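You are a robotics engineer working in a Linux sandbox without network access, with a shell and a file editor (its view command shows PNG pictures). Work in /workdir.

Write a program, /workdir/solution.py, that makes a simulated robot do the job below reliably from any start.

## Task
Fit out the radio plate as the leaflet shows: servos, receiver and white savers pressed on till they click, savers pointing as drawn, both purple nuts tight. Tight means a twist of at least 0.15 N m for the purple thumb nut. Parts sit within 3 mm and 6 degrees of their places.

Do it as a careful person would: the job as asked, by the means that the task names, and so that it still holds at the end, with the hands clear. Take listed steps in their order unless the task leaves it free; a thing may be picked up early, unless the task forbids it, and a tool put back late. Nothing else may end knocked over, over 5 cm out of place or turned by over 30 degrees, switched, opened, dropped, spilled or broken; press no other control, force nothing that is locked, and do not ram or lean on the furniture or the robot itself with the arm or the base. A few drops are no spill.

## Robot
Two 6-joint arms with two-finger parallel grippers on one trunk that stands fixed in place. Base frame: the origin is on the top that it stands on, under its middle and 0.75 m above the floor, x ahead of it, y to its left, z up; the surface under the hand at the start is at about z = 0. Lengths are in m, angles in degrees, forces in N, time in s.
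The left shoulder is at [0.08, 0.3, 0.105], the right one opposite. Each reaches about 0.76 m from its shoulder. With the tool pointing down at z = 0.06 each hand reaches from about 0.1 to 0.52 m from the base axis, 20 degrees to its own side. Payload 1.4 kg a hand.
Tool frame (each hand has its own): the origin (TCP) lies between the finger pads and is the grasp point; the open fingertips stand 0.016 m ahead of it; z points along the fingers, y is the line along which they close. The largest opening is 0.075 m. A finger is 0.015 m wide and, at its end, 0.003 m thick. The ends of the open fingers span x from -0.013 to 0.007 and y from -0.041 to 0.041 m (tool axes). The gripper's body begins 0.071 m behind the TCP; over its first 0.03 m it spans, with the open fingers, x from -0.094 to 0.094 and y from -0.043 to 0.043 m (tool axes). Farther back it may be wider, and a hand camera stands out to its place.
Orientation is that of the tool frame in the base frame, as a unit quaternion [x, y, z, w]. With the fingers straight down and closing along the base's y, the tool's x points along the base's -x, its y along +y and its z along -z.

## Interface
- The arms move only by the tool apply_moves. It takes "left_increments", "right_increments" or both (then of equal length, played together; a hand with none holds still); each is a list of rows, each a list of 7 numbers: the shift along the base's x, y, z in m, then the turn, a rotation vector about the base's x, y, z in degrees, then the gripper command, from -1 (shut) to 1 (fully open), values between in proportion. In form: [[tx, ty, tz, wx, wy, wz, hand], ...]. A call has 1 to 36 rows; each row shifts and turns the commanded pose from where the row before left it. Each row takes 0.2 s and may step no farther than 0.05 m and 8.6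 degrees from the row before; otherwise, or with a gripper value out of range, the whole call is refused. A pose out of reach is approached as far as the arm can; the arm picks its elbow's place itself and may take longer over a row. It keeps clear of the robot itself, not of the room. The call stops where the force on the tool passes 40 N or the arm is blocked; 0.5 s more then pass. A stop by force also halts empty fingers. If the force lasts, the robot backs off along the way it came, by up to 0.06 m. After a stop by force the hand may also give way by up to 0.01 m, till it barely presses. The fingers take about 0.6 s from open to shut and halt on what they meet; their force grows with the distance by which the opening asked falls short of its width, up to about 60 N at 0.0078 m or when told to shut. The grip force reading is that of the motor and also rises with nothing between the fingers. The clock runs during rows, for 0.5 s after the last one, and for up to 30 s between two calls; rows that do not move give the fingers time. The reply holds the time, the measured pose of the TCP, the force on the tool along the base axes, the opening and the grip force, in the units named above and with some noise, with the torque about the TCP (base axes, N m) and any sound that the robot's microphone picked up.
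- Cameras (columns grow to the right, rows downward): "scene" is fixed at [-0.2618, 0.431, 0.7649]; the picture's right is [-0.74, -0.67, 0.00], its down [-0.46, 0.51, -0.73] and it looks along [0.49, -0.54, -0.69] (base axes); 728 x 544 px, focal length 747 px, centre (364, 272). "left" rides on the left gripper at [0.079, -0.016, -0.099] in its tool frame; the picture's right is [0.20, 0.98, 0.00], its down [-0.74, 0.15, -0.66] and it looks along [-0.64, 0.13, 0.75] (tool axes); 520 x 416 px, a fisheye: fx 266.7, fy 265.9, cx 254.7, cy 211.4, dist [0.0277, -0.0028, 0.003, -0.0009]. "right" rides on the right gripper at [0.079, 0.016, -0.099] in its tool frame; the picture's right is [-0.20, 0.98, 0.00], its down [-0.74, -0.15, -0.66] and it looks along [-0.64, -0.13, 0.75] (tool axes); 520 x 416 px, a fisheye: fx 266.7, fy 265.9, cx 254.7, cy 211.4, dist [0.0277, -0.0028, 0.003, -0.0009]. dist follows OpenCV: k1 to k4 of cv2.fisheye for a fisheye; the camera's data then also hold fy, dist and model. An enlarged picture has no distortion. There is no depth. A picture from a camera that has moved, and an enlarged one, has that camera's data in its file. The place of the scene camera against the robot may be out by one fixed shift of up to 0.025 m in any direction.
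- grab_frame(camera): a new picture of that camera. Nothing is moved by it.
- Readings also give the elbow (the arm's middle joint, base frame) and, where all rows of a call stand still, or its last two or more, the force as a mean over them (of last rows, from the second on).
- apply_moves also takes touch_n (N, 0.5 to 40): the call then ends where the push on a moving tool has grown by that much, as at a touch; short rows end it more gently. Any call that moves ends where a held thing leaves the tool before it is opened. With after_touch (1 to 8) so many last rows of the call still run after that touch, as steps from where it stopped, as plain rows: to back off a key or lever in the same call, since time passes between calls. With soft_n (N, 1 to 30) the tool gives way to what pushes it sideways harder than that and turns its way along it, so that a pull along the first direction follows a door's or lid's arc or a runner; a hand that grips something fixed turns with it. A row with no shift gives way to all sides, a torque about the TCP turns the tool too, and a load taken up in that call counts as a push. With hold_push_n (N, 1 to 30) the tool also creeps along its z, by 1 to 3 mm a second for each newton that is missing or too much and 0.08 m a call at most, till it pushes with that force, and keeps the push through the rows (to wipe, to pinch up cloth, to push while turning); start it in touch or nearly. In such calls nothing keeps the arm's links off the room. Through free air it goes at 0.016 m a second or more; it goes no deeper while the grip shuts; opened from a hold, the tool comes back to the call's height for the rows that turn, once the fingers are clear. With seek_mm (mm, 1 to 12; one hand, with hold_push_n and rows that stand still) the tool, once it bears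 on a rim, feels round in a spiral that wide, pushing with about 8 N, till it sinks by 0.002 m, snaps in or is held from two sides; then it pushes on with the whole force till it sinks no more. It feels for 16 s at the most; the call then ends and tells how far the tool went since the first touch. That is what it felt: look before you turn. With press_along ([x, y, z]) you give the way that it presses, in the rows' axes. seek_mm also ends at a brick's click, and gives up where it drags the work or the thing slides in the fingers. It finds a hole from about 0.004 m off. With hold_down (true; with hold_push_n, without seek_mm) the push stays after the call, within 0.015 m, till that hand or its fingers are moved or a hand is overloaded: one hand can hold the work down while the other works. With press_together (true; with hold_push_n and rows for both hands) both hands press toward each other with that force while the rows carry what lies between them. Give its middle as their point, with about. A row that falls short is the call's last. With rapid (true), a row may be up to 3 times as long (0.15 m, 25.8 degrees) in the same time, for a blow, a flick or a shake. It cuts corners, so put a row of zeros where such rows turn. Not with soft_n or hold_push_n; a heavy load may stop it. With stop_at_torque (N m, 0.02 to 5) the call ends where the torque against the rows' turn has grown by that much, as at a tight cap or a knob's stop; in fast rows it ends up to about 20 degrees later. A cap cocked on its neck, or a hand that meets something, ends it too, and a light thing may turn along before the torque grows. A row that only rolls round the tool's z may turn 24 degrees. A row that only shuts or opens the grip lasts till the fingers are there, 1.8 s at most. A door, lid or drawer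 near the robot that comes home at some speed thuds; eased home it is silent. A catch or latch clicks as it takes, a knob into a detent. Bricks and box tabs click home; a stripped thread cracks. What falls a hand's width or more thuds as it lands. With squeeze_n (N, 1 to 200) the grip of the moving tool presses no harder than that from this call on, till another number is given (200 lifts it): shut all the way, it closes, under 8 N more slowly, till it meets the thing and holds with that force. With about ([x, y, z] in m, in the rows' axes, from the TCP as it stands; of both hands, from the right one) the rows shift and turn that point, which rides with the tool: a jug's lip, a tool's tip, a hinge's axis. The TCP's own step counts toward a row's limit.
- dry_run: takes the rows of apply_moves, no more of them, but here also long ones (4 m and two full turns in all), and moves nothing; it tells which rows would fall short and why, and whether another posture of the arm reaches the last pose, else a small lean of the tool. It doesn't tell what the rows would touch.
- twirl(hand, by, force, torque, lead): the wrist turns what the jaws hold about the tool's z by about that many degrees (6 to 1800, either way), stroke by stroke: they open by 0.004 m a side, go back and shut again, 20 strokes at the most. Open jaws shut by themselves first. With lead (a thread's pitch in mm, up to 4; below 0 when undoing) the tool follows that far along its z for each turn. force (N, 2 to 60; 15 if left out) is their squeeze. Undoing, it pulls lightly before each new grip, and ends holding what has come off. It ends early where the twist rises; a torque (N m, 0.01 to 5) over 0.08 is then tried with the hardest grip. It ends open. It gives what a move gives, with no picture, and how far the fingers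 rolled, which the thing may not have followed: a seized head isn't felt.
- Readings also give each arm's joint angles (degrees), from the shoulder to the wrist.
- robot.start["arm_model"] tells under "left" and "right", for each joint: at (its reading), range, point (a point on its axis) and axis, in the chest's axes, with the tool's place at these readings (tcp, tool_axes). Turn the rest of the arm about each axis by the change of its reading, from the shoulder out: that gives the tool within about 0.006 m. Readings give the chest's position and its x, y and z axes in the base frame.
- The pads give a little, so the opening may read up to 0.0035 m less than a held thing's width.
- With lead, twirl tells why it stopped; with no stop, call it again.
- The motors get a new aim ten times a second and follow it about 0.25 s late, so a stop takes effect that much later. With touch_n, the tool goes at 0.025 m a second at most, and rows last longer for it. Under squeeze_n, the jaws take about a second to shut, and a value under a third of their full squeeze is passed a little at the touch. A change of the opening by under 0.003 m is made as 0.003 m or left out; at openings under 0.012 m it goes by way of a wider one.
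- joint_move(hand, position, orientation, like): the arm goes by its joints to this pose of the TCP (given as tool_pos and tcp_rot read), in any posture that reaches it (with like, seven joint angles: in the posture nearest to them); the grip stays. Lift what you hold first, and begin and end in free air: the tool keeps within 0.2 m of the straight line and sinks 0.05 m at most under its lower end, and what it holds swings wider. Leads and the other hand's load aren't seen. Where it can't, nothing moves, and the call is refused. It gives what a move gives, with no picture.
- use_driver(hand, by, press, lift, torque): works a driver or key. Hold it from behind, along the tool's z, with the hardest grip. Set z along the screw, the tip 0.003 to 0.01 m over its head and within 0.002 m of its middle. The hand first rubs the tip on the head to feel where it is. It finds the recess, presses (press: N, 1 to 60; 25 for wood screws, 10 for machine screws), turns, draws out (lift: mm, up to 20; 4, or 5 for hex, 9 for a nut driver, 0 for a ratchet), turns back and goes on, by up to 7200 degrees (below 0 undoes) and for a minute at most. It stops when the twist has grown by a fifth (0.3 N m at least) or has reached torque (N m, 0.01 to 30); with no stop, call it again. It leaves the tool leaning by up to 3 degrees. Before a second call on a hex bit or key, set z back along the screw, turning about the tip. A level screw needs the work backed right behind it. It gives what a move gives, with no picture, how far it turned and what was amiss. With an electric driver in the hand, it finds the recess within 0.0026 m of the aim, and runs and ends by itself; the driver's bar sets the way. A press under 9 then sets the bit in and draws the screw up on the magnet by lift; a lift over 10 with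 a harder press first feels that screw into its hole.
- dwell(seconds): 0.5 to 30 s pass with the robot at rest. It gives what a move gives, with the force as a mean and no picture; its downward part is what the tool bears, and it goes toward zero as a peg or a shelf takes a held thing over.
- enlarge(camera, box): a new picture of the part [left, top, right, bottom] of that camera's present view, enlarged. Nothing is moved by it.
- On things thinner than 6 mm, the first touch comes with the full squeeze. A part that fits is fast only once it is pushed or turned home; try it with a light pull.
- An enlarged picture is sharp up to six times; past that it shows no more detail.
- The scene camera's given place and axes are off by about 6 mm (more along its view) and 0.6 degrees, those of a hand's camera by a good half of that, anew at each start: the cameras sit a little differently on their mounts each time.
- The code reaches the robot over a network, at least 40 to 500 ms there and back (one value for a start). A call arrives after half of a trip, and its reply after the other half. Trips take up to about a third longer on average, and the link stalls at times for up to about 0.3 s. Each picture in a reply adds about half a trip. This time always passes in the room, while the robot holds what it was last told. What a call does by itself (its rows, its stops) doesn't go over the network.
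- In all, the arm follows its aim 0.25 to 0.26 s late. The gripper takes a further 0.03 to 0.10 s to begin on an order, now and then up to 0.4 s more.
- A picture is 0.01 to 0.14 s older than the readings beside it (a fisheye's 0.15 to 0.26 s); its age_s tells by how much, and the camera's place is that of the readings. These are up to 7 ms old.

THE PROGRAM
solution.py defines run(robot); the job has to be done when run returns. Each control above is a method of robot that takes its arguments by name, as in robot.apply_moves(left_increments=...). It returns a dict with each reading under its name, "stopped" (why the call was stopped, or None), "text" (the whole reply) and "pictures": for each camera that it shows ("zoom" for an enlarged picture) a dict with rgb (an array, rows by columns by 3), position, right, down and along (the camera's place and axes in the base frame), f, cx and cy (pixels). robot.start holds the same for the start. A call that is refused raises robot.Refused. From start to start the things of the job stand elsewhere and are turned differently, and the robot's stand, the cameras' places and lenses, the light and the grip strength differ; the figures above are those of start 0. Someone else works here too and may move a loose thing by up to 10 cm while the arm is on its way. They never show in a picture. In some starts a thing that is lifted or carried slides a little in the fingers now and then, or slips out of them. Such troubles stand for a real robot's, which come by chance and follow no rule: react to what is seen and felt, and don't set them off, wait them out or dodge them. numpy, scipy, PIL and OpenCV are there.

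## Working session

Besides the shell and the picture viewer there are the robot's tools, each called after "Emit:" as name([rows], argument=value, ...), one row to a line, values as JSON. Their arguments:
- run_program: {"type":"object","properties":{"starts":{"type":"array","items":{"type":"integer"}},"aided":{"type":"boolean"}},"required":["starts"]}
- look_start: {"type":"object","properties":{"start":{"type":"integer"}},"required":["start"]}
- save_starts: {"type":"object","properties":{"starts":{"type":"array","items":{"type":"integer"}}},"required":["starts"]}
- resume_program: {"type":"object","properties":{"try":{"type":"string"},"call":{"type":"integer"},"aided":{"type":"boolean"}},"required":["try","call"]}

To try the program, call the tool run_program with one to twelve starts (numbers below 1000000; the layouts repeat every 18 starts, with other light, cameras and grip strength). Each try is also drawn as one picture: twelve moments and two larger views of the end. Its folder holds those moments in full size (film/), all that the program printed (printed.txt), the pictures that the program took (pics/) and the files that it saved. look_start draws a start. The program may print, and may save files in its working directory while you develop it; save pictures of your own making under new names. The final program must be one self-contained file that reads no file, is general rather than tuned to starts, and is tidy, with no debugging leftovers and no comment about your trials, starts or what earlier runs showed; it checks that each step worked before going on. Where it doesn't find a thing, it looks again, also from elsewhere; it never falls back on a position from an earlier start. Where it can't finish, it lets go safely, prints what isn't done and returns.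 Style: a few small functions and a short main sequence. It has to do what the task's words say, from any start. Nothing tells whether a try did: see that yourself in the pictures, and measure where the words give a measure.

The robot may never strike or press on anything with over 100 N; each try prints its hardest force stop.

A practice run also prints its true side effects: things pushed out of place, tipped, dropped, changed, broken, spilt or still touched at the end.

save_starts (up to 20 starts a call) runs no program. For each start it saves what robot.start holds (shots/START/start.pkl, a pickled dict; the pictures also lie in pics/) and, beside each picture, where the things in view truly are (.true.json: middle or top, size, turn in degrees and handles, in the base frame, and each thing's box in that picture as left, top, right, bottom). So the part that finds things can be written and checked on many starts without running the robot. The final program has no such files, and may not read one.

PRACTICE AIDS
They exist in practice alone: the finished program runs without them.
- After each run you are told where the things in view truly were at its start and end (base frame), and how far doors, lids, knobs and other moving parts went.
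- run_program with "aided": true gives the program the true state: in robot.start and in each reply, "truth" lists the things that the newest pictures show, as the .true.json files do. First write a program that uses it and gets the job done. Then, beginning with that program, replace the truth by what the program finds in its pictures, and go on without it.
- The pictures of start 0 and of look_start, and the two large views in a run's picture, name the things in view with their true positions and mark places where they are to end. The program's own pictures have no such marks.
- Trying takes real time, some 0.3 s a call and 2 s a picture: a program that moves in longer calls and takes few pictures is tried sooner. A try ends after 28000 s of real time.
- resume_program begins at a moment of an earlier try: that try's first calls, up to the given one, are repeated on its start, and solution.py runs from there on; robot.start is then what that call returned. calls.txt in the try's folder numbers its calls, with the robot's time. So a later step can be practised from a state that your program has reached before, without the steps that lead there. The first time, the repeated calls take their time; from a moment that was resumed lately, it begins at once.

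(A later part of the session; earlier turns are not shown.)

Emit:
run_program(starts=[412,413,414,415,416,417,418,419,420,421,422,423])

```text
start 412: the program ran to its end; ended at 1927 s after 866 calls; force stops 0; side effects: none; picture: runs/062_start412/film.png
truly, at the start (base frame, m): radio plate middle [0.194, -0.059, 0.045], turned -177.0 degrees; orange battery pack middle [0.166, -0.201, 0.015], turned -144.0 degrees; yellow battery bar middle [0.318, -0.276, 0.004], turned -99.0 degrees; blue servo middle [0.239, 0.132, 0.01], turned -56.0 degrees; white servo saver middle [0.329, 0.02, 0.006], turned -110.0 degrees; red servo middle [0.394, 0.064, 0.01], turned 108.0 degrees; white servo saver middle [0.344, -0.063, 0.006], turned 65.0 degrees; green receiver middle [0.336, -0.194, 0.009], turned -84.0 degrees; purple thumb nut middle [0.354, 0.179, 0.008], turned -180.0 degrees; purple thumb nut middle [0.182, -0.284, 0.008], turned 120.0 degrees; intake trumpet middle [0.355, 0.271, 0.021], turned -90.0 degrees; intake trumpet middle [0.359, 0.323, 0.021], turned -90.0 degrees; brass thumb nut middle [0.42, 0.295, 0.008], turned -90.0 degrees; brass thumb nut middle [0.42, 0.36, 0.008], turned -90.0 degrees; intake trumpet middle [0.359, 0.219, 0.021], turned -90.0 degrees; intake trumpet middle [0.355, 0.375, 0.021], turned -90.0 degrees
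truly, at the end (base frame, m): radio plate middle [0.194, -0.056, 0.045], turned -180.0 degrees; orange battery pack middle [0.128, -0.057, 0.057], turned 0.0 degrees; yellow battery bar middle [0.128, -0.057, 0.076], turned 0.0 degrees; blue servo middle [0.268, -0.056, 0.038], turned -180.0 degrees; white servo saver middle [0.267, -0.037, 0.062], turned -180.0 degrees; red servo middle [0.224, -0.056, 0.038], turned 180.0 degrees; white servo saver middle [0.224, -0.038, 0.062], turned -179.0 degrees; green receiver middle [0.18, -0.056, 0.052], turned -180.0 degrees; purple thumb nut middle [0.127, -0.022, 0.087], turned 115.0 degrees; purple thumb nut middle [0.128, -0.092, 0.087], turned -81.0 degrees; intake trumpet middle [0.355, 0.271, 0.021], turned -90.0 degrees
Setback with the steering servo: it does not lie as it did.
The radio plate is fitted out.

start 413: the program ran to its end; ended at 1731 s after 777 calls; force stops 0; side effects: none; picture: runs/062_start413/film.png
truly, at the start (base frame, m): radio plate middle [0.27, -0.19, 0.045], turned -174.0 degrees; orange battery pack middle [0.472, -0.268, 0.015], turned 115.0 degrees; yellow battery bar middle [0.253, -0.351, 0.004], turned -115.0 degrees; blue servo middle [0.426, -0.033, 0.01], turned 11.0 degrees; white servo saver middle [0.298, 0.073, 0.006], turned 1.0 degrees; red servo middle [0.126, 0.086, 0.01], turned -54.0 degrees; white servo saver middle [0.248, 0.103, 0.006], turned -67.0 degrees; green receiver middle [0.412, -0.095, 0.009], turned 121.0 degrees; purple thumb nut middle [0.409, -0.16, 0.008], turned -119.0 degrees; purple thumb nut middle [0.46, -0.327, 0.008], turned -164.0 degrees; intake trumpet middle [0.409, 0.273, 0.021], turned -90.0 degrees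; intake trumpet middle [0.405, 0.325, 0.021], turned -90.0 degrees; intake trumpet middle [0.405, 0.221, 0.021], turned -90.0 degrees; brass thumb nut middle [0.47, 0.31, 0.008], turned -90.0 degrees; cylinder head middle [0.324, 0.25, 0.017], turned -90.0 degrees; brass thumb nut middle [0.47, 0.245, 0.008], turned -90.0 degrees
truly, at the end (base frame, m): radio plate middle [0.269, -0.191, 0.045], turned -173.0 degrees; orange battery pack middle [0.204, -0.199, 0.057], turned -173.0 degrees; yellow battery bar middle [0.204, -0.199, 0.076], turned 7.0 degrees; blue servo middle [0.343, -0.182, 0.038], turned -173.0 degrees; white servo saver middle [0.297, -0.169, 0.062], turned -173.0 degrees; red servo middle [0.299, -0.187, 0.038], turned -173.0 degrees; white servo saver middle [0.341, -0.164, 0.062], turned -174.0 degrees; green receiver middle [0.255, -0.192, 0.052], turned -173.0 degrees; purple thumb nut middle [0.208, -0.233, 0.087], turned -92.0 degrees; purple thumb nut middle [0.2, -0.164, 0.087], turned -102.0 degrees
Setback with the speed servo: it is not in the fingers as it should be.
The radio plate is fitted out.

start 414: the program ran to its end; ended at 2085 s after 805 calls; force stops 0; side effects: none; picture: runs/062_start414/film.png
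truly, at the start (base frame, m): radio plate middle [0.155, -0.12, 0.045], turned -65.0 degrees; orange battery pack middle [0.278, -0.219, 0.015], turned -4.0 degrees; yellow battery bar middle [0.352, -0.147, 0.004], turned -64.0 degrees; blue servo middle [0.379, 0.07, 0.01], turned -31.0 degrees; white servo saver middle [0.065, 0.061, 0.006], turned -52.0 degrees; red servo middle [0.166, 0.069, 0.01], turned 44.0 degrees; white servo saver middle [0.328, -0.083, 0.006], turned 131.0 degrees; green receiver middle [0.277, -0.029, 0.009], turned -9.0 degrees; purple thumb nut middle [0.332, -0.217, 0.008], turned -94.0 degrees; purple thumb nut middle [0.368, -0.332, 0.008], turned 101.0 degrees; intake trumpet middle [0.355, 0.271, 0.021], turned -90.0 degrees; intake trumpet middle [0.359, 0.323, 0.021], turned -90.0 degrees; brass thumb nut middle [0.42, 0.295, 0.008], turned -90.0 degrees; intake trumpet middle [0.359, 0.219, 0.021], turned -90.0 degrees; brass thumb nut middle [0.42, 0.36, 0.008], turned -90.0 degrees; intake trumpet middle [0.355, 0.375, 0.021], turned -90.0 degrees
truly, at the end (base frame, m): radio plate middle [0.154, -0.121, 0.045], turned -66.0 degrees; orange battery pack middle [0.181, -0.182, 0.057], turned -66.0 degrees; yellow battery bar middle [0.181, -0.181, 0.076], turned -66.0 degrees; blue servo middle [0.124, -0.054, 0.038], turned -65.0 degrees; white servo saver middle [0.107, -0.061, 0.062], turned -66.0 degrees; red servo middle [0.142, -0.094, 0.038], turned -66.0 degrees; white servo saver middle [0.125, -0.101, 0.062], turned -66.0 degrees; green receiver middle [0.16, -0.134, 0.052], turned -66.0 degrees; purple thumb nut middle [0.213, -0.167, 0.087], turned -95.0 degrees; purple thumb nut middle [0.149, -0.196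, 0.087], turned 167.0 degrees
Setback with the steering servo: a move was cut short.
Setback with the steering servo: it does not lie as it did.
Setback with the steering servo: it does not lie as it did.
The radio plate is fitted out.

start 415: the program ran to its end; ended at 2007 s after 1288 calls; force stops 0; side effects: none; picture: runs/062_start415/film.png
truly, at the start (base frame, m): radio plate middle [0.186, 0.058, 0.045], turned -145.0 degrees; orange battery pack middle [0.305, -0.206, 0.015], turned -9.0 degrees; yellow battery bar middle [0.274, -0.328, 0.004], turned -87.0 degrees; blue servo middle [0.272, -0.114, 0.01], turned 117.0 degrees; white servo saver middle [0.215, -0.12, 0.006], turned 1.0 degrees; red servo middle [0.19, -0.215, 0.01], turned 64.0 degrees; white servo saver middle [0.335, -0.097, 0.006], turned -81.0 degrees; green receiver middle [0.367, 0.068, 0.009], turned 122.0 degrees; purple thumb nut middle [0.401, -0.142, 0.008], turned 30.0 degrees; purple thumb nut middle [0.397, -0.221, 0.008], turned 172.0 degrees; intake trumpet middle [0.355, 0.271, 0.021], turned -90.0 degrees; intake trumpet middle [0.359, 0.323, 0.021], turned -90.0 degrees; brass thumb nut middle [0.42, 0.295, 0.008], turned -90.0 degrees; intake trumpet middle [0.359, 0.219, 0.021], turned -90.0 degrees; brass thumb nut middle [0.42, 0.36, 0.008], turned -90.0 degrees; intake trumpet middle [0.355, 0.375, 0.021], turned -90.0 degrees
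truly, at the end (base frame, m): radio plate middle [0.186, 0.058, 0.045], turned -145.0 degrees; orange battery pack middle [0.305, -0.206, 0.015], turned -9.0 degrees; yellow battery bar middle [0.274, -0.328, 0.004], turned -87.0 degrees; blue servo middle [0.247, 0.101, 0.038], turned -144.0 degrees; white servo saver middle [0.215, -0.12, 0.006], turned 1.0 degrees; red servo middle [0.378, -0.157, 0.019], turned -128.0 degrees; white servo saver middle [0.335, -0.097, 0.006], turned -81.0 degrees; green receiver middle [0.367, 0.068, 0.009], turned 122.0 degrees; purple thumb nut middle [0.399, -0.144, 0.01], turned 25.0 degrees; purple thumb nut middle [0.397, -0.221, 0.008], turned 172.0 degrees; intake trumpet middle [0.355, 0.271, 0.021], turned -90.0 degrees; intake trumpet middle [0.359, 0.323, 0.021], turned -90.0 degrees; intake trumpet middle [0.359, 0.219, 0.021], turned -90.0 degrees; intake trumpet middle [0.355, 0.375, 0.021], turned -90.0 degrees
Setback with the speed servo: it does not lie as it did.
Setback with the speed servo: it does not lie as it did.
Setback with the speed servo: it does not lie as it did.
Setback with the speed servo: it is not to be found.
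Setback with the speed servo: it is not to be found.
Setback with the speed servo: it is not to be found.
Setback with the speed servo: it is not to be found.
Setback with the speed servo: it is not to be found.
Setback with the speed servo: it is not to be found.
Setback with the speed servo: it is not to be found.
Setback with the speed servo: it is not to be found.
Setback with the speed servo: it is not to be found.
Setback with the speed servo: it is not to be found.
Setback with the speed servo: it is not to be found.
Setback with the speed servo: it is not to be found.
Setback with the speed servo: it is not to be found.
Setback with the speed servo: it is not to be found.
Setback with the speed servo: it is not to be found.
Setback with the speed servo: it is not to be found.
Setback with the speed servo: it is not to be found.
Not done (too many setbacks): the speed servo, the receiver, the battery, the battery bar, the first nut, the second nut, tightening the nuts, the steering saver, the speed saver.

start 416: the program ran to its end; ended at 1577 s after 723 calls; force stops 0; side effects: none; picture: runs/062_start416/film.png
truly, at the start (base frame, m): radio plate middle [0.182, -0.162, 0.045], turned -76.0 degrees; orange battery pack middle [0.378, -0.229, 0.015], turned -73.0 degrees; yellow battery bar middle [0.241, -0.343, 0.004], turned -85.0 degrees; blue servo middle [0.311, -0.136, 0.01], turned -110.0 degrees; white servo saver middle [0.385, -0.089, 0.006], turned -155.0 degrees; red servo middle [0.211, 0.065, 0.01], turned -171.0 degrees; white servo saver middle [0.079, 0.107, 0.006], turned -26.0 degrees; green receiver middle [0.384, -0.156, 0.009], turned 124.0 degrees; purple thumb nut middle [0.37, -0.017, 0.008],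 turned 63.0 degrees; purple thumb nut middle [0.358, -0.295, 0.008], turned -151.0 degrees; brass thumb nut middle [0.37, 0.31, 0.008], turned -90.0 degrees; brass thumb nut middle [0.37, 0.245, 0.008], turned -90.0 degrees; intake trumpet middle [0.309, 0.273, 0.021], turned -90.0 degrees; intake trumpet middle [0.305, 0.325, 0.021], turned -90.0 degrees; intake trumpet middle [0.305, 0.221, 0.021], turned -90.0 degrees; intake trumpet middle [0.309, 0.169, 0.021], turned -90.0 degrees
truly, at the end (base frame, m): radio plate middle [0.184, -0.163, 0.045], turned -74.0 degrees; orange battery pack middle [0.201, -0.226, 0.057], turned -74.0 degrees; yellow battery bar middle [0.201, -0.226, 0.076], turned -75.0 degrees; blue servo middle [0.164, -0.091, 0.038], turned -75.0 degrees; white servo saver middle [0.146, -0.096, 0.062], turned -74.0 degrees; red servo middle [0.176, -0.134, 0.038], turned -74.0 degrees; white servo saver middle [0.158, -0.139, 0.062], turned -74.0 degrees; green receiver middle [0.188, -0.176, 0.052], turned -75.0 degrees; purple thumb nut middle [0.235, -0.217, 0.087], turned 45.0 degrees; purple thumb nut middle [0.168, -0.236, 0.087], turned -138.0 degrees
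Setback with the steering servo: it does not lie as it did.
Setback with the steering saver: something is in the way.
The radio plate is fitted out.

start 417: the program ran to its end; ended at 2208 s after 977 calls; force stops 0; side effects: none; picture: runs/062_start417/film.png
truly, at the start (base frame, m): radio plate middle [0.255, -0.189, 0.045], turned -111.0 degrees; orange battery pack middle [0.307, 0.003, 0.015], turned -93.0 degrees; yellow battery bar middle [0.285, -0.35, 0.004], turned -63.0 degrees; blue servo middle [0.417, -0.019, 0.01], turned 112.0 degrees; white servo saver middle [0.408, -0.158, 0.006], turned -132.0 degrees; red servo middle [0.111, 0.03, 0.01], turned -134.0 degrees; white servo saver middle [0.428, 0.047, 0.006], turned 0.0 degrees; green receiver middle [0.482, -0.001, 0.009], turned -126.0 degrees; purple thumb nut middle [0.425, -0.296, 0.008], turned 162.0 degrees; purple thumb nut middle [0.209, -0.366, 0.008], turned 155.0 degrees; intake trumpet middle [0.409, 0.273, 0.021], turned -90.0 degrees; intake trumpet middle [0.405, 0.325, 0.021], turned -90.0 degrees; intake trumpet middle [0.405, 0.221, 0.021], turned -90.0 degrees; brass thumb nut middle [0.47, 0.31, 0.008], turned -90.0 degrees; cylinder head middle [0.324, 0.25, 0.017], turned -90.0 degrees; brass thumb nut middle [0.47, 0.245, 0.008], turned -90.0 degrees
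truly, at the end (base frame, m): radio plate middle [0.256, -0.19, 0.045], turned -110.0 degrees; orange battery pack middle [0.233, -0.251, 0.057], turned -110.0 degrees; yellow battery bar middle [0.233, -0.251, 0.076], turned -111.0 degrees; blue servo middle [0.281, -0.12, 0.038], turned -111.0 degrees; white servo saver middle [0.249, -0.155, 0.062], turned -111.0 degrees; red servo middle [0.266, -0.161, 0.038], turned -110.0 degrees; white servo saver middle [0.264, -0.114, 0.062], turned -111.0 degrees; green receiver middle [0.251, -0.203, 0.052], turned -110.0 degrees; purple thumb nut middle [0.2, -0.239, 0.087], turned -64.0 degrees; purple thumb nut middle [0.266, -0.264, 0.087], turned -145.0 degrees
Setback with the steering servo: a move was cut short.
Setback with the steering servo: it does not lie as it did.
Setback with the speed servo: a move was cut short.
Setback with the speed servo: it does not lie as it did.
Setback with the speed servo: it is not to be found.
Setback with the speed servo: it is not to be found.
Setback with the speed servo: it is not to be found.
Setback with the speed servo: a move was cut short.
Setback with the receiver: it does not lie as it did.
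The radio plate is fitted out.

start 418: the program ran to its end; ended at 1532 s after 721 calls; force stops 0; side effects: none; picture: runs/062_start418/film.png
truly, at the start (base frame, m): radio plate middle [0.209, -0.138, 0.045], turned 1.0 degrees; orange battery pack middle [0.409, -0.134, 0.015], turned 153.0 degrees; yellow battery bar middle [0.224, -0.33, 0.004], turned -97.0 degrees; blue servo middle [0.11, -0.006, 0.01], turned -34.0 degrees; white servo saver middle [0.444, 0.062, 0.006], turned 45.0 degrees; red servo middle [0.556, 0.098, 0.01], turned 126.0 degrees; white servo saver middle [0.342, -0.001, 0.006], turned 134.0 degrees; green receiver middle [0.351, -0.261, 0.009], turned -67.0 degrees; purple thumb nut middle [0.466, -0.113, 0.008], turned -86.0 degrees; purple thumb nut middle [0.368, -0.195, 0.008], turned 74.0 degrees; intake trumpet middle [0.409, 0.273, 0.021], turned -90.0 degrees; intake trumpet middle [0.405, 0.325, 0.021], turned -90.0 degrees; intake trumpet middle [0.405, 0.221, 0.021], turned -90.0 degrees; brass thumb nut middle [0.47, 0.31, 0.008], turned -90.0 degrees; cylinder head middle [0.324, 0.25, 0.017], turned -90.0 degrees; brass thumb nut middle [0.47, 0.245, 0.008], turned -90.0 degrees
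truly, at the end (base frame, m): radio plate middle [0.209, -0.139, 0.045], turned 0.0 degrees; orange battery pack middle [0.275, -0.139, 0.057], turned -180.0 degrees; yellow battery bar middle [0.275, -0.138, 0.076], turned 0.0 degrees; blue servo middle [0.135, -0.139, 0.038], turned 0.0 degrees; white servo saver middle [0.179, -0.157, 0.062], turned 0.0 degrees; red servo middle [0.179, -0.139, 0.038], turned 0.0 degrees; white servo saver middle [0.135, -0.157, 0.062], turned 0.0 degrees; green receiver middle [0.223, -0.138, 0.052], turned 0.0 degrees; purple thumb nut middle [0.275, -0.103, 0.087], turned -103.0 degrees; purple thumb nut middle [0.275, -0.173, 0.087], turned 76.0 degrees
Setback with the speed servo: it does not lie as it did.
Setback with the receiver: it does not lie as it did.
The radio plate is fitted out.

start 419: the program ran to its end; ended at 578 s after 203 calls; force stops 0; side effects: none; picture: runs/062_start419/film.png
truly, at the start (base frame, m): radio plate middle [0.36, -0.178, 0.045], turned -7.0 degrees; orange battery pack middle [0.259, 0.005, 0.015], turned 75.0 degrees; yellow battery bar middle [0.269, -0.325, 0.004], turned -80.0 degrees; blue servo middle [0.155, -0.254, 0.01], turned 55.0 degrees; white servo saver middle [0.508, 0.143, 0.006], turned -149.0 degrees; red servo middle [0.164, 0.027, 0.01], turned -117.0 degrees; white servo saver middle [0.269, 0.067, 0.006], turned -15.0 degrees; green receiver middle [0.412, 0.06, 0.009], turned 144.0 degrees; purple thumb nut middle [0.357, -0.321, 0.008], turned 139.0 degrees; purple thumb nut middle [0.381, -0.079, 0.008], turned -14.0 degrees; intake trumpet middle [0.355, 0.271, 0.021], turned -90.0 degrees; intake trumpet middle [0.359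, 0.323, 0.021], turned -90.0 degrees; brass thumb nut middle [0.42, 0.295, 0.008], turned -90.0 degrees; intake trumpet middle [0.359, 0.219, 0.021], turned -90.0 degrees; brass thumb nut middle [0.42, 0.36, 0.008], turned -90.0 degrees; intake trumpet middle [0.355, 0.375, 0.021], turned -90.0 degrees
truly, at the end (base frame, m): radio plate middle [0.36, -0.178, 0.045], turned -7.0 degrees; yellow battery bar middle [0.269, -0.325, 0.004], turned -80.0 degrees; blue servo middle [0.156, -0.315, 0.01], turned 135.0 degrees; white servo saver middle [0.508, 0.143, 0.006], turned -149.0 degrees; red servo middle [0.164, 0.027, 0.01], turned -117.0 degrees; white servo saver middle [0.269, 0.067, 0.006], turned -15.0 degrees; green receiver middle [0.412, 0.06, 0.009], turned 144.0 degrees; purple thumb nut middle [0.357, -0.321, 0.008], turned 139.0 degrees; purple thumb nut middle [0.381, -0.079, 0.008], turned -14.0 degrees
Setback with the steering servo: it does not lie as it did.
Setback with the steering servo: a move was cut short.
Setback with the steering servo: a move was cut short.
Setback with the steering servo: a move was cut short.
Setback with the steering servo: a move was cut short.
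Setback with the steering servo: a move was cut short.
Setback with the steering servo: a move was cut short.
Setback with the steering servo: a move was cut short.
Setback with the steering servo: a move was cut short.
Setback with the steering servo: a move was cut short.
Setback with the steering servo: a move was cut short.
Setback with the steering servo: a move was cut short.
Setback with the steering servo: a move was cut short.
Setback with the steering servo: a move was cut short.
Setback with the steering servo: a move was cut short.
Setback with the steering servo: a move was cut short.
Setback with the steering servo: a move was cut short.
Setback with the steering servo: a move was cut short.
Setback with the steering servo: a move was cut short.
Setback with the steering servo: a move was cut short.
Not done (too many setbacks): the steering servo, the speed servo, the receiver, the battery, the battery bar, the first nut, the second nut, tightening the nuts, the steering saver, the speed saver.

start 420: the program ran to its end; ended at 1898 s after 766 calls; force stops 0; side effects: none; picture: runs/062_start420/film.png
truly, at the start (base frame, m): radio plate middle [0.227, -0.108, 0.045], turned -96.0 degrees; orange battery pack middle [0.421, -0.133, 0.015], turned 96.0 degrees; yellow battery bar middle [0.396, -0.286, 0.004], turned -129.0 degrees; blue servo middle [0.096, 0.069, 0.01], turned 58.0 degrees; white servo saver middle [0.299, 0.053, 0.006], turned 53.0 degrees; red servo middle [0.207, 0.074, 0.01], turned 45.0 degrees; white servo saver middle [0.366, 0.126, 0.006], turned -132.0 degrees; green receiver middle [0.155, 0.212, 0.009], turned -147.0 degrees; purple thumb nut middle [0.456, 0.092, 0.008], turned 74.0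 degrees; purple thumb nut middle [0.41, 0.034, 0.008], turned 87.0 degrees; intake trumpet middle [0.355, 0.271, 0.021], turned -90.0 degrees; intake trumpet middle [0.359, 0.323, 0.021], turned -90.0 degrees; brass thumb nut middle [0.42, 0.295, 0.008], turned -90.0 degrees; intake trumpet middle [0.359, 0.219, 0.021], turned -90.0 degrees; brass thumb nut middle [0.42, 0.36, 0.008], turned -90.0 degrees; intake trumpet middle [0.355, 0.375, 0.021], turned -90.0 degrees
truly, at the end (base frame, m): radio plate middle [0.228, -0.108, 0.045], turned -96.0 degrees; orange battery pack middle [0.22, -0.173, 0.057], turned 84.0 degrees; yellow battery bar middle [0.221, -0.173, 0.076], turned -96.0 degrees; blue servo middle [0.236, -0.034, 0.038], turned -97.0 degrees; white servo saver middle [0.218, -0.032, 0.062], turned -96.0 degrees; red servo middle [0.231, -0.078, 0.038], turned -96.0 degrees; white servo saver middle [0.213, -0.076, 0.062], turned -96.0 degrees; green receiver middle [0.226, -0.122, 0.052], turned -96.0 degrees; purple thumb nut middle [0.186, -0.17, 0.087], turned -154.0 degrees; purple thumb nut middle [0.255, -0.177, 0.087], turned -132.0 degrees
Setback with the speed servo: it is not in the fingers as it should be.
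Setback with the speed servo: a move was cut short.
Setback with the speed servo: it does not lie as it did.
The radio plate is fitted out.

start 421: the program ran to its end; ended at 1416 s after 662 calls; force stops 0; side effects: none; picture: runs/062_start421/film.png
truly, at the start (base frame, m): radio plate middle [0.25, -0.103, 0.045], turned -140.0 degrees; orange battery pack middle [0.373, -0.255, 0.015], turned -46.0 degrees; yellow battery bar middle [0.201, -0.351, 0.004], turned -103.0 degrees; blue servo middle [0.453, -0.249, 0.01], turned 63.0 degrees; white servo saver middle [0.39, -0.089, 0.006], turned -15.0 degrees; red servo middle [0.37, 0.071, 0.01], turned -157.0 degrees; white servo saver middle [0.305, 0.069, 0.006], turned -76.0 degrees; green receiver middle [0.464, -0.072, 0.009], turned 169.0 degrees; purple thumb nut middle [0.232, -0.284, 0.008], turned -56.0 degrees; purple thumb nut middle [0.432, 0.002, 0.008], turned -25.0 degrees; intake trumpet middle [0.409, 0.273, 0.021], turned -90.0 degrees; intake trumpet middle [0.405, 0.325, 0.021], turned -90.0 degrees; intake trumpet middle [0.405, 0.221, 0.021], turned -90.0 degrees; brass thumb nut middle [0.47, 0.31, 0.008], turned -90.0 degrees; cylinder head middle [0.324, 0.25, 0.017], turned -90.0 degrees; brass thumb nut middle [0.47, 0.245, 0.008], turned -90.0 degrees
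truly, at the end (base frame, m): radio plate middle [0.249, -0.102, 0.045], turned -142.0 degrees; orange battery pack middle [0.197, -0.142, 0.057], turned 38.0 degrees; yellow battery bar middle [0.197, -0.142, 0.076], turned -142.0 degrees; blue servo middle [0.307, -0.056, 0.038], turned -142.0 degrees; white servo saver middle [0.261, -0.069, 0.062], turned -143.0 degrees; red servo middle [0.272, -0.083, 0.038], turned -142.0 degrees; white servo saver middle [0.296, -0.042, 0.062], turned -143.0 degrees; green receiver middle [0.238, -0.11, 0.052], turned -142.0 degrees; purple thumb nut middle [0.218, -0.17, 0.087], turned -2.0 degrees; purple thumb nut middle [0.175, -0.115, 0.087], turned -66.0 degrees
The radio plate is fitted out.

start 422: the program ran to its end; ended at 2042 s after 1069 calls; force stops 0; side effects: none; picture: runs/062_start422/film.png
truly, at the start (base frame, m): radio plate middle [0.348, -0.185, 0.045], turned 82.0 degrees; orange battery pack middle [0.164, -0.349, 0.015], turned -145.0 degrees; yellow battery bar middle [0.188, -0.531, 0.004], turned -100.0 degrees; blue servo middle [0.336, -0.376, 0.01], turned 18.0 degrees; white servo saver middle [0.428, -0.325, 0.006], turned 67.0 degrees; red servo middle [0.461, -0.187, 0.01], turned 59.0 degrees; white servo saver middle [0.245, -0.164, 0.006], turned 92.0 degrees; green receiver middle [0.458, -0.572, 0.009], turned 74.0 degrees; purple thumb nut middle [0.364, -0.588, 0.008], turned -172.0 degrees; purple thumb nut middle [0.481, -0.409, 0.008], turned -31.0 degrees; camshaft middle [0.45, 0.27, 0.019], turned -90.0 degrees; engine crankcase middle [0.345, 0.27, 0.07], turned -90.0 degrees; crankshaft middle [0.487, 0.269, 0.025], turned -90.0 degrees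; wooden shaft rest middle [0.47, 0.27, 0.015], turned -90.0 degrees; intake trumpet middle [0.405, 0.125, 0.021], turned -90.0 degrees; brass thumb nut middle [0.47, 0.11, 0.008], turned -90.0 degrees
truly, at the end (base frame, m): radio plate middle [0.348, -0.185, 0.045], turned 82.0 degrees; orange battery pack middle [0.357, -0.119, 0.057], turned -98.0 degrees; blue servo middle [0.337, -0.258, 0.038], turned 82.0 degrees; white servo saver middle [0.355, -0.261, 0.062], turned 82.0 degrees; red servo middle [0.343, -0.215, 0.038], turned 82.0 degrees; white servo saver middle [0.361, -0.217, 0.062], turned 82.0 degrees; green receiver middle [0.35, -0.171, 0.052], turned 82.0 degrees; purple thumb nut middle [0.322, -0.115, 0.087], turned -9.0 degrees; engine crankcase middle [0.345, 0.27, 0.07], turned -90.0 degrees
Setback with the steering servo: it does not lie as it did.
Setback with the speed servo: it does not lie as it did.
Setback with the speed servo: it does not lie as it did.
Setback with the battery bar: it is not to be found.
Setback with the battery bar: it is not to be found.
The radio plate is fitted out.

start 423: the program ran to its end; ended at 1333 s after 634 calls; force stops 0; side effects: eng trumpet tipped; eng trumpet was pushed out of place; picture: runs/062_start423/film.png
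truly, at the start (base frame, m): radio plate middle [0.321, -0.248, 0.045], turned 177.0 degrees; orange battery pack middle [0.468, -0.401, 0.015], turned -6.0 degrees; yellow battery bar middle [0.364, -0.362, 0.004], turned -114.0 degrees; blue servo middle [0.092, -0.091, 0.01], turned -25.0 degrees; white servo saver middle [0.498, -0.144, 0.006], turned -166.0 degrees; red servo middle [0.504, 0.067, 0.01], turned 0.0 degrees; white servo saver middle [0.414, -0.041, 0.006], turned 81.0 degrees; green receiver middle [0.427, -0.127, 0.009], turned -101.0 degrees; purple thumb nut middle [0.503, -0.274, 0.008], turned -144.0 degrees; purple thumb nut middle [0.397, -0.473, 0.008], turned 168.0 degrees; intake trumpet middle [0.405, 0.225, 0.021], turned -90.0 degrees; camshaft middle [0.45, 0.37, 0.019], turned -90.0 degrees; engine crankcase middle [0.345, 0.37, 0.07], turned -90.0 degrees; crankshaft middle [0.487, 0.369, 0.025], turned -90.0 degrees; brass thumb nut middle [0.47, 0.21, 0.008], turned -90.0 degrees; intake trumpet middle [0.409, 0.173, 0.021], turned -90.0 degrees
truly, at the end (base frame, m): radio plate middle [0.32, -0.247, 0.045], turned 177.0 degrees; orange battery pack middle [0.254, -0.243, 0.057], turned 177.0 degrees; yellow battery bar middle [0.254, -0.244, 0.076], turned -3.0 degrees; blue servo middle [0.394, -0.251, 0.038], turned 177.0 degrees; white servo saver middle [0.351, -0.23, 0.062], turned 176.0 degrees; red servo middle [0.35, -0.248, 0.038], turned 178.0 degrees; white servo saver middle [0.395, -0.232, 0.062], turned 177.0 degrees; green receiver middle [0.306, -0.246, 0.052], turned 177.0 degrees; purple thumb nut middle [0.253, -0.279, 0.087], turned -158.0 degrees; purple thumb nut middle [0.256, -0.209, 0.087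], turned -107.0 degrees
The radio plate is fitted out.
```

View /workdir/runs/062_start415/film.png

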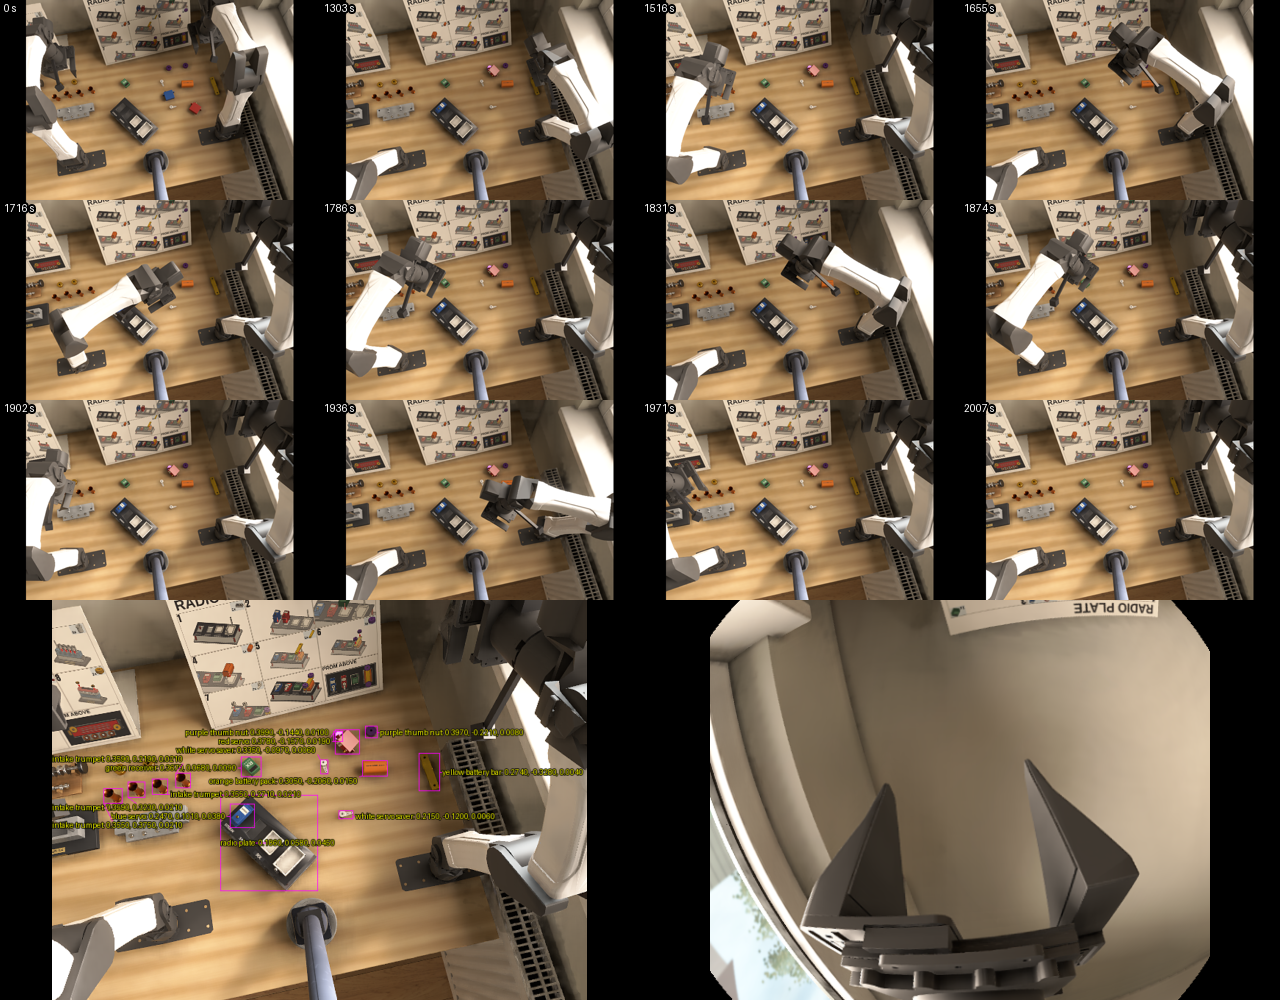

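View /workdir/runs/062_start419/film.png

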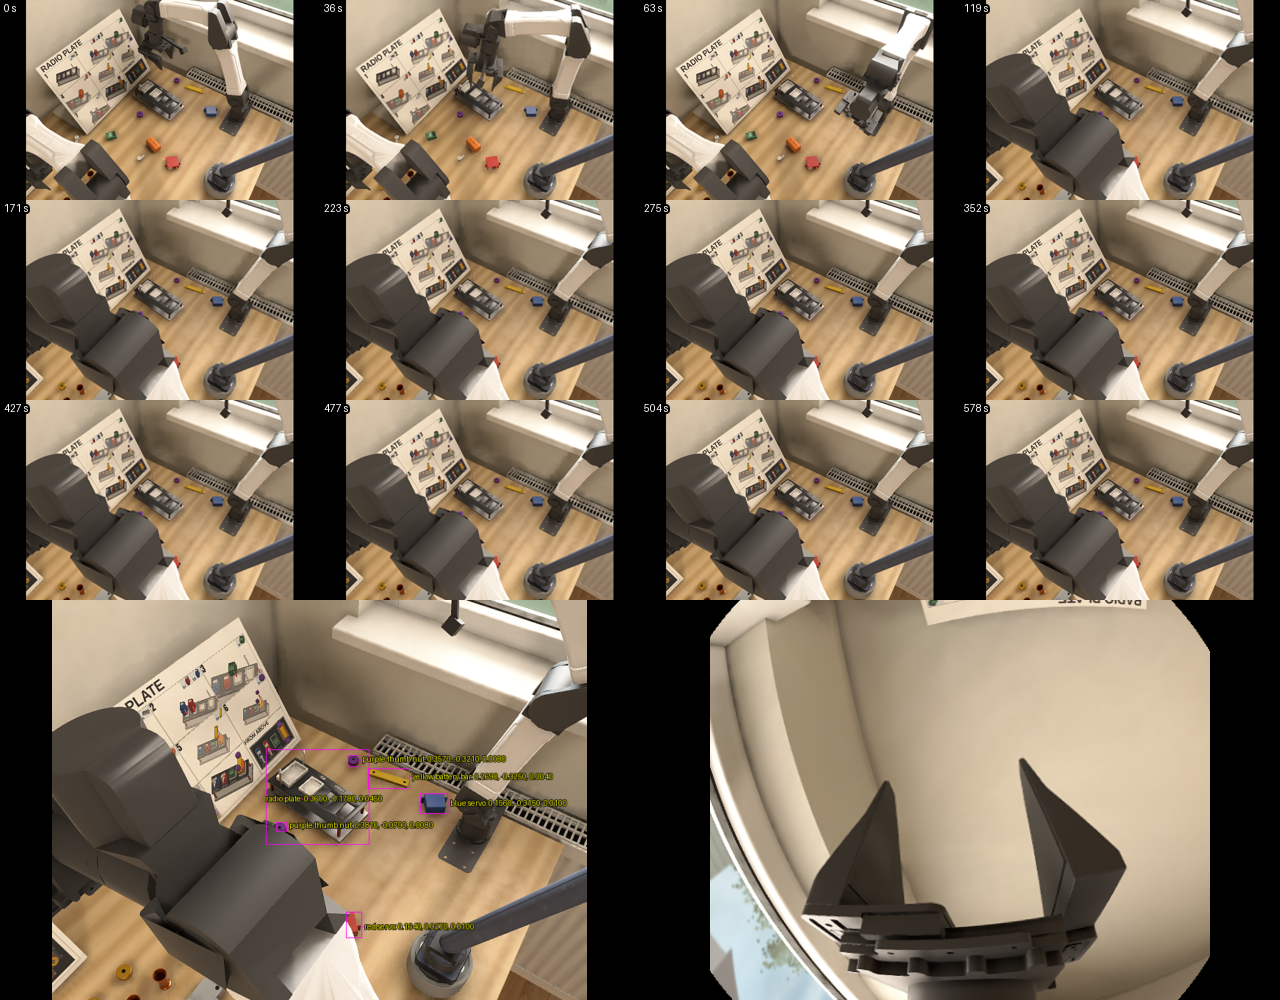

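View /workdir/runs/062_start423/film.png

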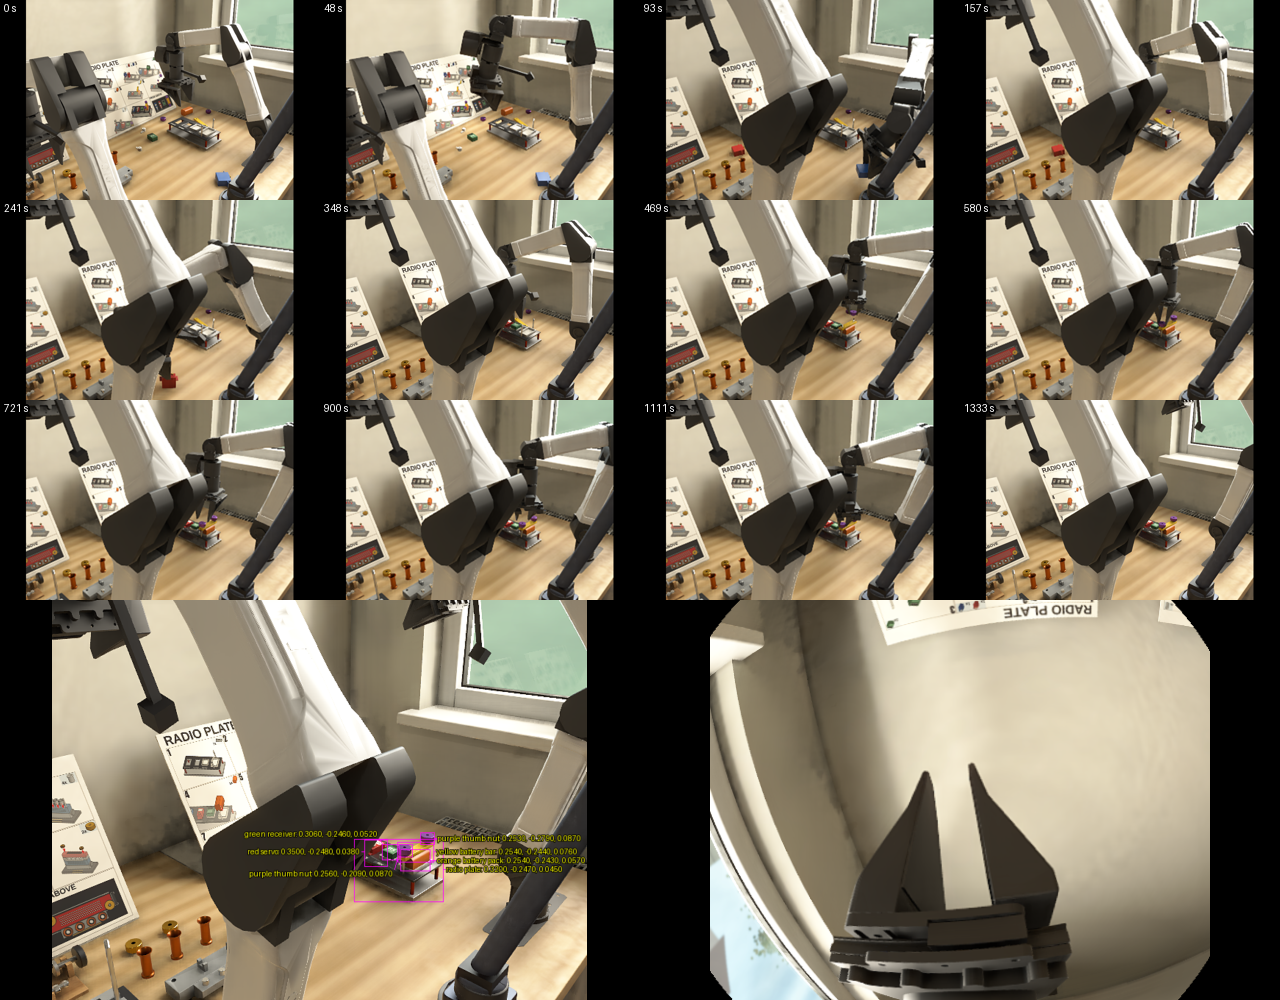

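```bash
cd /workdir; ls runs/062_start423; ls runs/062_start423/pics | head -5; ls runs/062_start423/pics | wc -l; head -20 runs/062_start423/calls.txt; cat runs/062_start423/pics/$(ls runs/062_start423/pics | grep json | sed -n 8p)
```

```text
calls.txt
film
film.png
pics
printed.txt
solution.py
000_left.json
000_left.png
000_right.json
000_right.png
000_scene.json
360
1 0.2 s grab_frame
2 4.3 s enlarge
3 4.5 s enlarge
4 4.7 s grab_frame
5 6.6 s apply_moves
6 6.6 s enlarge
7 8.0 s apply_moves
8 8.1 s enlarge
9 9.4 s apply_moves
10 9.5 s enlarge
11 14.6 s apply_moves
12 14.7 s enlarge
13 18.9 s apply_moves
14 18.9 s enlarge
15 22.3 s apply_moves
16 22.4 s enlarge
17 27.6 s apply_moves
18 27.7 s enlarge
19 30.5 s apply_moves
20 30.6 s enlarge
{"position": [0.3214, -0.2766, 0.2241], "right": [0.2106, 0.9775, 0.0121], "down": [0.7489, -0.1694, 0.6406], "along": [0.6284, -0.1258, -0.7678], "f": 1135.8, "cx": 262.8, "cy": 248.2, "age_s": 0.163}
```

```bash
cd /workdir; sed -n 25,75p runs/062_start419/calls.txt; cat runs/062_start419/pics/000_scene.json; ls runs/062_start419/film; cat tmp/stub.py; ls tmp/*.py | tr '\n' ' '
```

```text
25 41.3 s enlarge
26 42.8 s enlarge
27 44.3 s enlarge
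28 44.6 s enlarge
29 45.0 s enlarge
30 45.3 s enlarge
31 45.6 s enlarge
32 45.8 s enlarge
33 46.1 s enlarge
34 46.6 s enlarge
35 50.9 s apply_moves
36 50.9 s grab_frame
37 55.1 s apply_moves
38 55.2 s grab_frame
39 61.7 s apply_moves
40 61.7 s grab_frame
41 62.2 s grab_frame
42 63.2 s grab_frame
43 73.4 s apply_moves
44 79.0 s apply_moves
45 79.0 s enlarge
46 81.7 s apply_moves
47 82.4 s joint_move
48 84.8 s apply_moves
49 86.0 s apply_moves
50 91.5 s apply_moves
51 91.5 s grab_frame
52 91.8 s enlarge
53 105.5 s apply_moves
54 106.3 s joint_move
55 107.7 s apply_moves
56 108.4 s joint_move
57 110.8 s apply_moves
58 112.0 s apply_moves
59 118.9 s apply_moves
60 119.0 s grab_frame
61 132.2 s apply_moves
62 133.0 s joint_move
63 134.4 s apply_moves
64 135.1 s joint_move
65 137.5 s apply_moves
66 138.7 s apply_moves
67 145.0 s apply_moves
68 145.1 s grab_frame
69 158.2 s apply_moves
70 159.0 s joint_move
71 160.5 s apply_moves
72 161.3 s joint_move
73 163.7 s apply_moves
74 164.8 s apply_moves
75 171.2 s apply_moves
{"position": [-0.0188, 0.38, 0.8348], "right": [-0.8352, -0.5499, 0.0], "down": [-0.4259, 0.6469, -0.6326], "along": [0.3478, -0.5284, -0.7745], "f": 705.7, "cx": 364.0, "cy": 272.0, "age_s": 0.093}00_0s.png
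01_36s.png
02_63s.png
03_119s.png
04_171s.png
05_223s.png
06_275s.png
07_352s.png
08_427s.png
09_477s.png
10_504s.png
11_578s.png
import sys; sys.path.insert(0,'/workdir')
import dev
def run(robot): dev.go(robot,limit=1500)
tmp/aims.py tmp/ba0.py tmp/barmask.py tmp/cams.py tmp/cand.py tmp/caught.py tmp/clear.py tmp/coarse.py tmp/col.py tmp/drift.py tmp/drift2.py tmp/drift3.py tmp/e1.py tmp/e10.py tmp/e100.py tmp/e11.py tmp/e12.py tmp/e13.py tmp/e2.py tmp/e3.py tmp/e4.py tmp/e40.py tmp/e41.py tmp/e5.py tmp/e50.py tmp/e51.py tmp/e6.py tmp/e7.py tmp/edit1.py tmp/f0.py tmp/f1.py tmp/face.py tmp/final_v11.py tmp/final_v13.py tmp/final_v6.py tmp/final_v9.py tmp/fz.py tmp/gauge.py tmp/geo.py tmp/ink.py tmp/j1.py tmp/j2.py tmp/js.py tmp/k0.py tmp/lay.py tmp/leaf.py tmp/leaf2.py tmp/loose.py tmp/lowf.py tmp/maps.py tmp/maps2.py tmp/model.py tmp/model2.py tmp/nuth.py tmp/other.py tmp/p1.py tmp/p2.py tmp/p5.py tmp/p6.py tmp/p7.py tmp/p8.py tmp/p9.py tmp/pl.py tmp/plansim.py tmp/plansim2.py tmp/plansim_old.py tmp/plate.py tmp/plot.py tmp/prof.py tmp/props.py tmp/props2.py tmp/psdiff.py tmp/q1.py tmp/q2.py tmp/q3.py tmp/r1.py tmp/recall.py tmp/recall2.py tmp/recall3.py tmp/remap.py tmp/rows.py tmp/s1.py tmp/scat.py tmp/seat.py tmp/seat2.py tmp/seat3.py tmp/selfc.py tmp/selfc2.py tmp/selfc3.py tmp/slips.py tmp/sol_new.py tmp/stiff.py tmp/stub.py tmp/stud.py tmp/sv.py tmp/sv1.py tmp/t0.py tmp/t220.py tmp/t_d.py tmp/t_id.py tmp/t_ring.py tmp/t_ring2.py tmp/t_up.py tmp/tr.py tmp/trump.py tmp/vis1.py tmp/w.py tmp/wood.py tmp/wood2.py tmp/woodv.py 
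```

```bash
cd /workdir; cat > solution.py <<'EOF'
def run(robot):
    print(robot.start['text'])
EOF
```

```text
(no output)
```

Emit:
resume_program(try="062_start419", call=53, aided=true)

```text
start 419: the program ran to its end; ended at 106 s after 0 calls; force stops 0; side effects: none; picture: runs/063_start419/film.png
truly, at the start (base frame, m): radio plate middle [0.36, -0.178, 0.045], turned -7.0 degrees; orange battery pack middle [0.259, 0.005, 0.015], turned 75.0 degrees; yellow battery bar middle [0.269, -0.325, 0.004], turned -80.0 degrees; blue servo middle [0.155, -0.254, 0.01], turned 55.0 degrees; white servo saver middle [0.508, 0.143, 0.006], turned -149.0 degrees; red servo middle [0.164, 0.027, 0.01], turned -117.0 degrees; white servo saver middle [0.269, 0.067, 0.006], turned -15.0 degrees; green receiver middle [0.412, 0.06, 0.009], turned 144.0 degrees; purple thumb nut middle [0.357, -0.321, 0.008], turned 139.0 degrees; purple thumb nut middle [0.381, -0.079, 0.008], turned -14.0 degrees; intake trumpet middle [0.355, 0.271, 0.021], turned -90.0 degrees; intake trumpet middle [0.359, 0.323, 0.021], turned -90.0 degrees; brass thumb nut middle [0.42, 0.295, 0.008], turned -90.0 degrees; intake trumpet middle [0.359, 0.219, 0.021], turned -90.0 degrees; brass thumb nut middle [0.42, 0.36, 0.008], turned -90.0 degrees; intake trumpet middle [0.355, 0.375, 0.021], turned -90.0 degrees
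truly, at the end (base frame, m): radio plate middle [0.36, -0.178, 0.045], turned -7.0 degrees; yellow battery bar middle [0.269, -0.325, 0.004], turned -80.0 degrees; blue servo middle [0.156, -0.315, 0.01], turned 135.0 degrees; white servo saver middle [0.508, 0.143, 0.006], turned -149.0 degrees; red servo middle [0.164, 0.027, 0.01], turned -117.0 degrees; white servo saver middle [0.269, 0.067, 0.006], turned -15.0 degrees; green receiver middle [0.412, 0.06, 0.009], turned 144.0 degrees; purple thumb nut middle [0.357, -0.321, 0.008], turned 139.0 degrees; purple thumb nut middle [0.381, -0.079, 0.008], turned -14.0 degrees; radio plate leaflet middle [0.589, -0.105, 0.133], turned -90.0 degrees
t: 105.5
left_tool_pos: [0.3205, 0.3026, 0.4732]
left_tcp_rot: [-0.006, 0.818, 0.004, 0.575]
left_contact_force: [0.4, -0.8, -0.4]
left_moment: [-0.03, 0.0, 0.0]
left_width: 0.0751
left_finger_force: 0.1
left_joint angles: [-0.3, -13.8, 0.0, 49.0, 74.6, 90.5, 0.1]
left_elbow: [0.017, 0.3, 0.3608]
right_tool_pos: [0.2342, -0.3251, 0.0753]
right_tcp_rot: [0.31, 0.942, 0.091, -0.088]
right_contact_force: [-1.1, 0.0, -0.5]
right_moment: [0.03, 0.0, 0.01]
right_width: 0.071
right_finger_force: 0.1
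right_joint angles: [-21.1, -1.1, 0.0, 120.9, 70.9, 80.1, 14.4]
right_elbow: [0.0739, -0.3051, 0.3689]
right joints allow a turn about the tool's z of: [110.0, -140.0]
the right forearm leant on something, up to 18 N
chest position: [0.0001, 0.0001, 0.1051]
chest axes: [[1.0, -0.0001, 0.0], [0.0001, 1.0, 0.0], [0.0, 0.0, 1.0]]
stops so far: 1
stopped in row 30 (right hand): the arm was blocked; the commanded pose is now the measured one
```

```bash
cd /workdir; cp tmp/stub.py solution.py; cat tmp/plansim2.py; cat tmp/all18.txt; cat tmp/geo.py
```

```text
import sys; sys.path.insert(0,'/workdir/tmp')
from plansim import *; from remap import remap
for run in sys.argv[1:]:
    b=bench('runs/'+run); b.bare=remap(run)[0].bare
    print(int(run.split('start')[1])%18,' | '.join(sim(b)),flush=True)
038_start90
038_start73
037_start74
041_start219
041_start220
041_start221
038_start96
041_start223
041_start224
041_start225
041_start208
041_start209
037_start84
041_start229
038_start86
041_start231
041_start214
037_start89
from sol import *; from harness import load; import sys,pickle
np.set_printoptions(precision=1,suppress=True,linewidth=220)
run=sys.argv[1]; b=pickle.load(open('runs/%s/ck_1.pkl'%run,'rb')); side=sys.argv[4] if len(sys.argv)>4 else 'right'
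arm=[a for a in b.arms if a.name==side][0]
for n,name,k,r in load('runs/'+run):
    if int(sys.argv[2])<=n<=int(sys.argv[3]) and side+'_tool_pos' in r:
        q=joints_for(arm.given_foot,arm.pose_in(r))+arm.offsets; T,P,A=linkage(arm.foot,q)
        H=put(T,HAND_BODY)
        print(n,name[:5],'q',q/DEG,'tcp',T[:3,3]/MM,'elbow',P[2]/MM,'j4',P[3]/MM,'j5',P[4]/MM,'cam',(T@arm.mount)[:3,3]/MM,'low',H[H[:,2].argmin()]/MM,'F',r[side+'_contact_force'])
```

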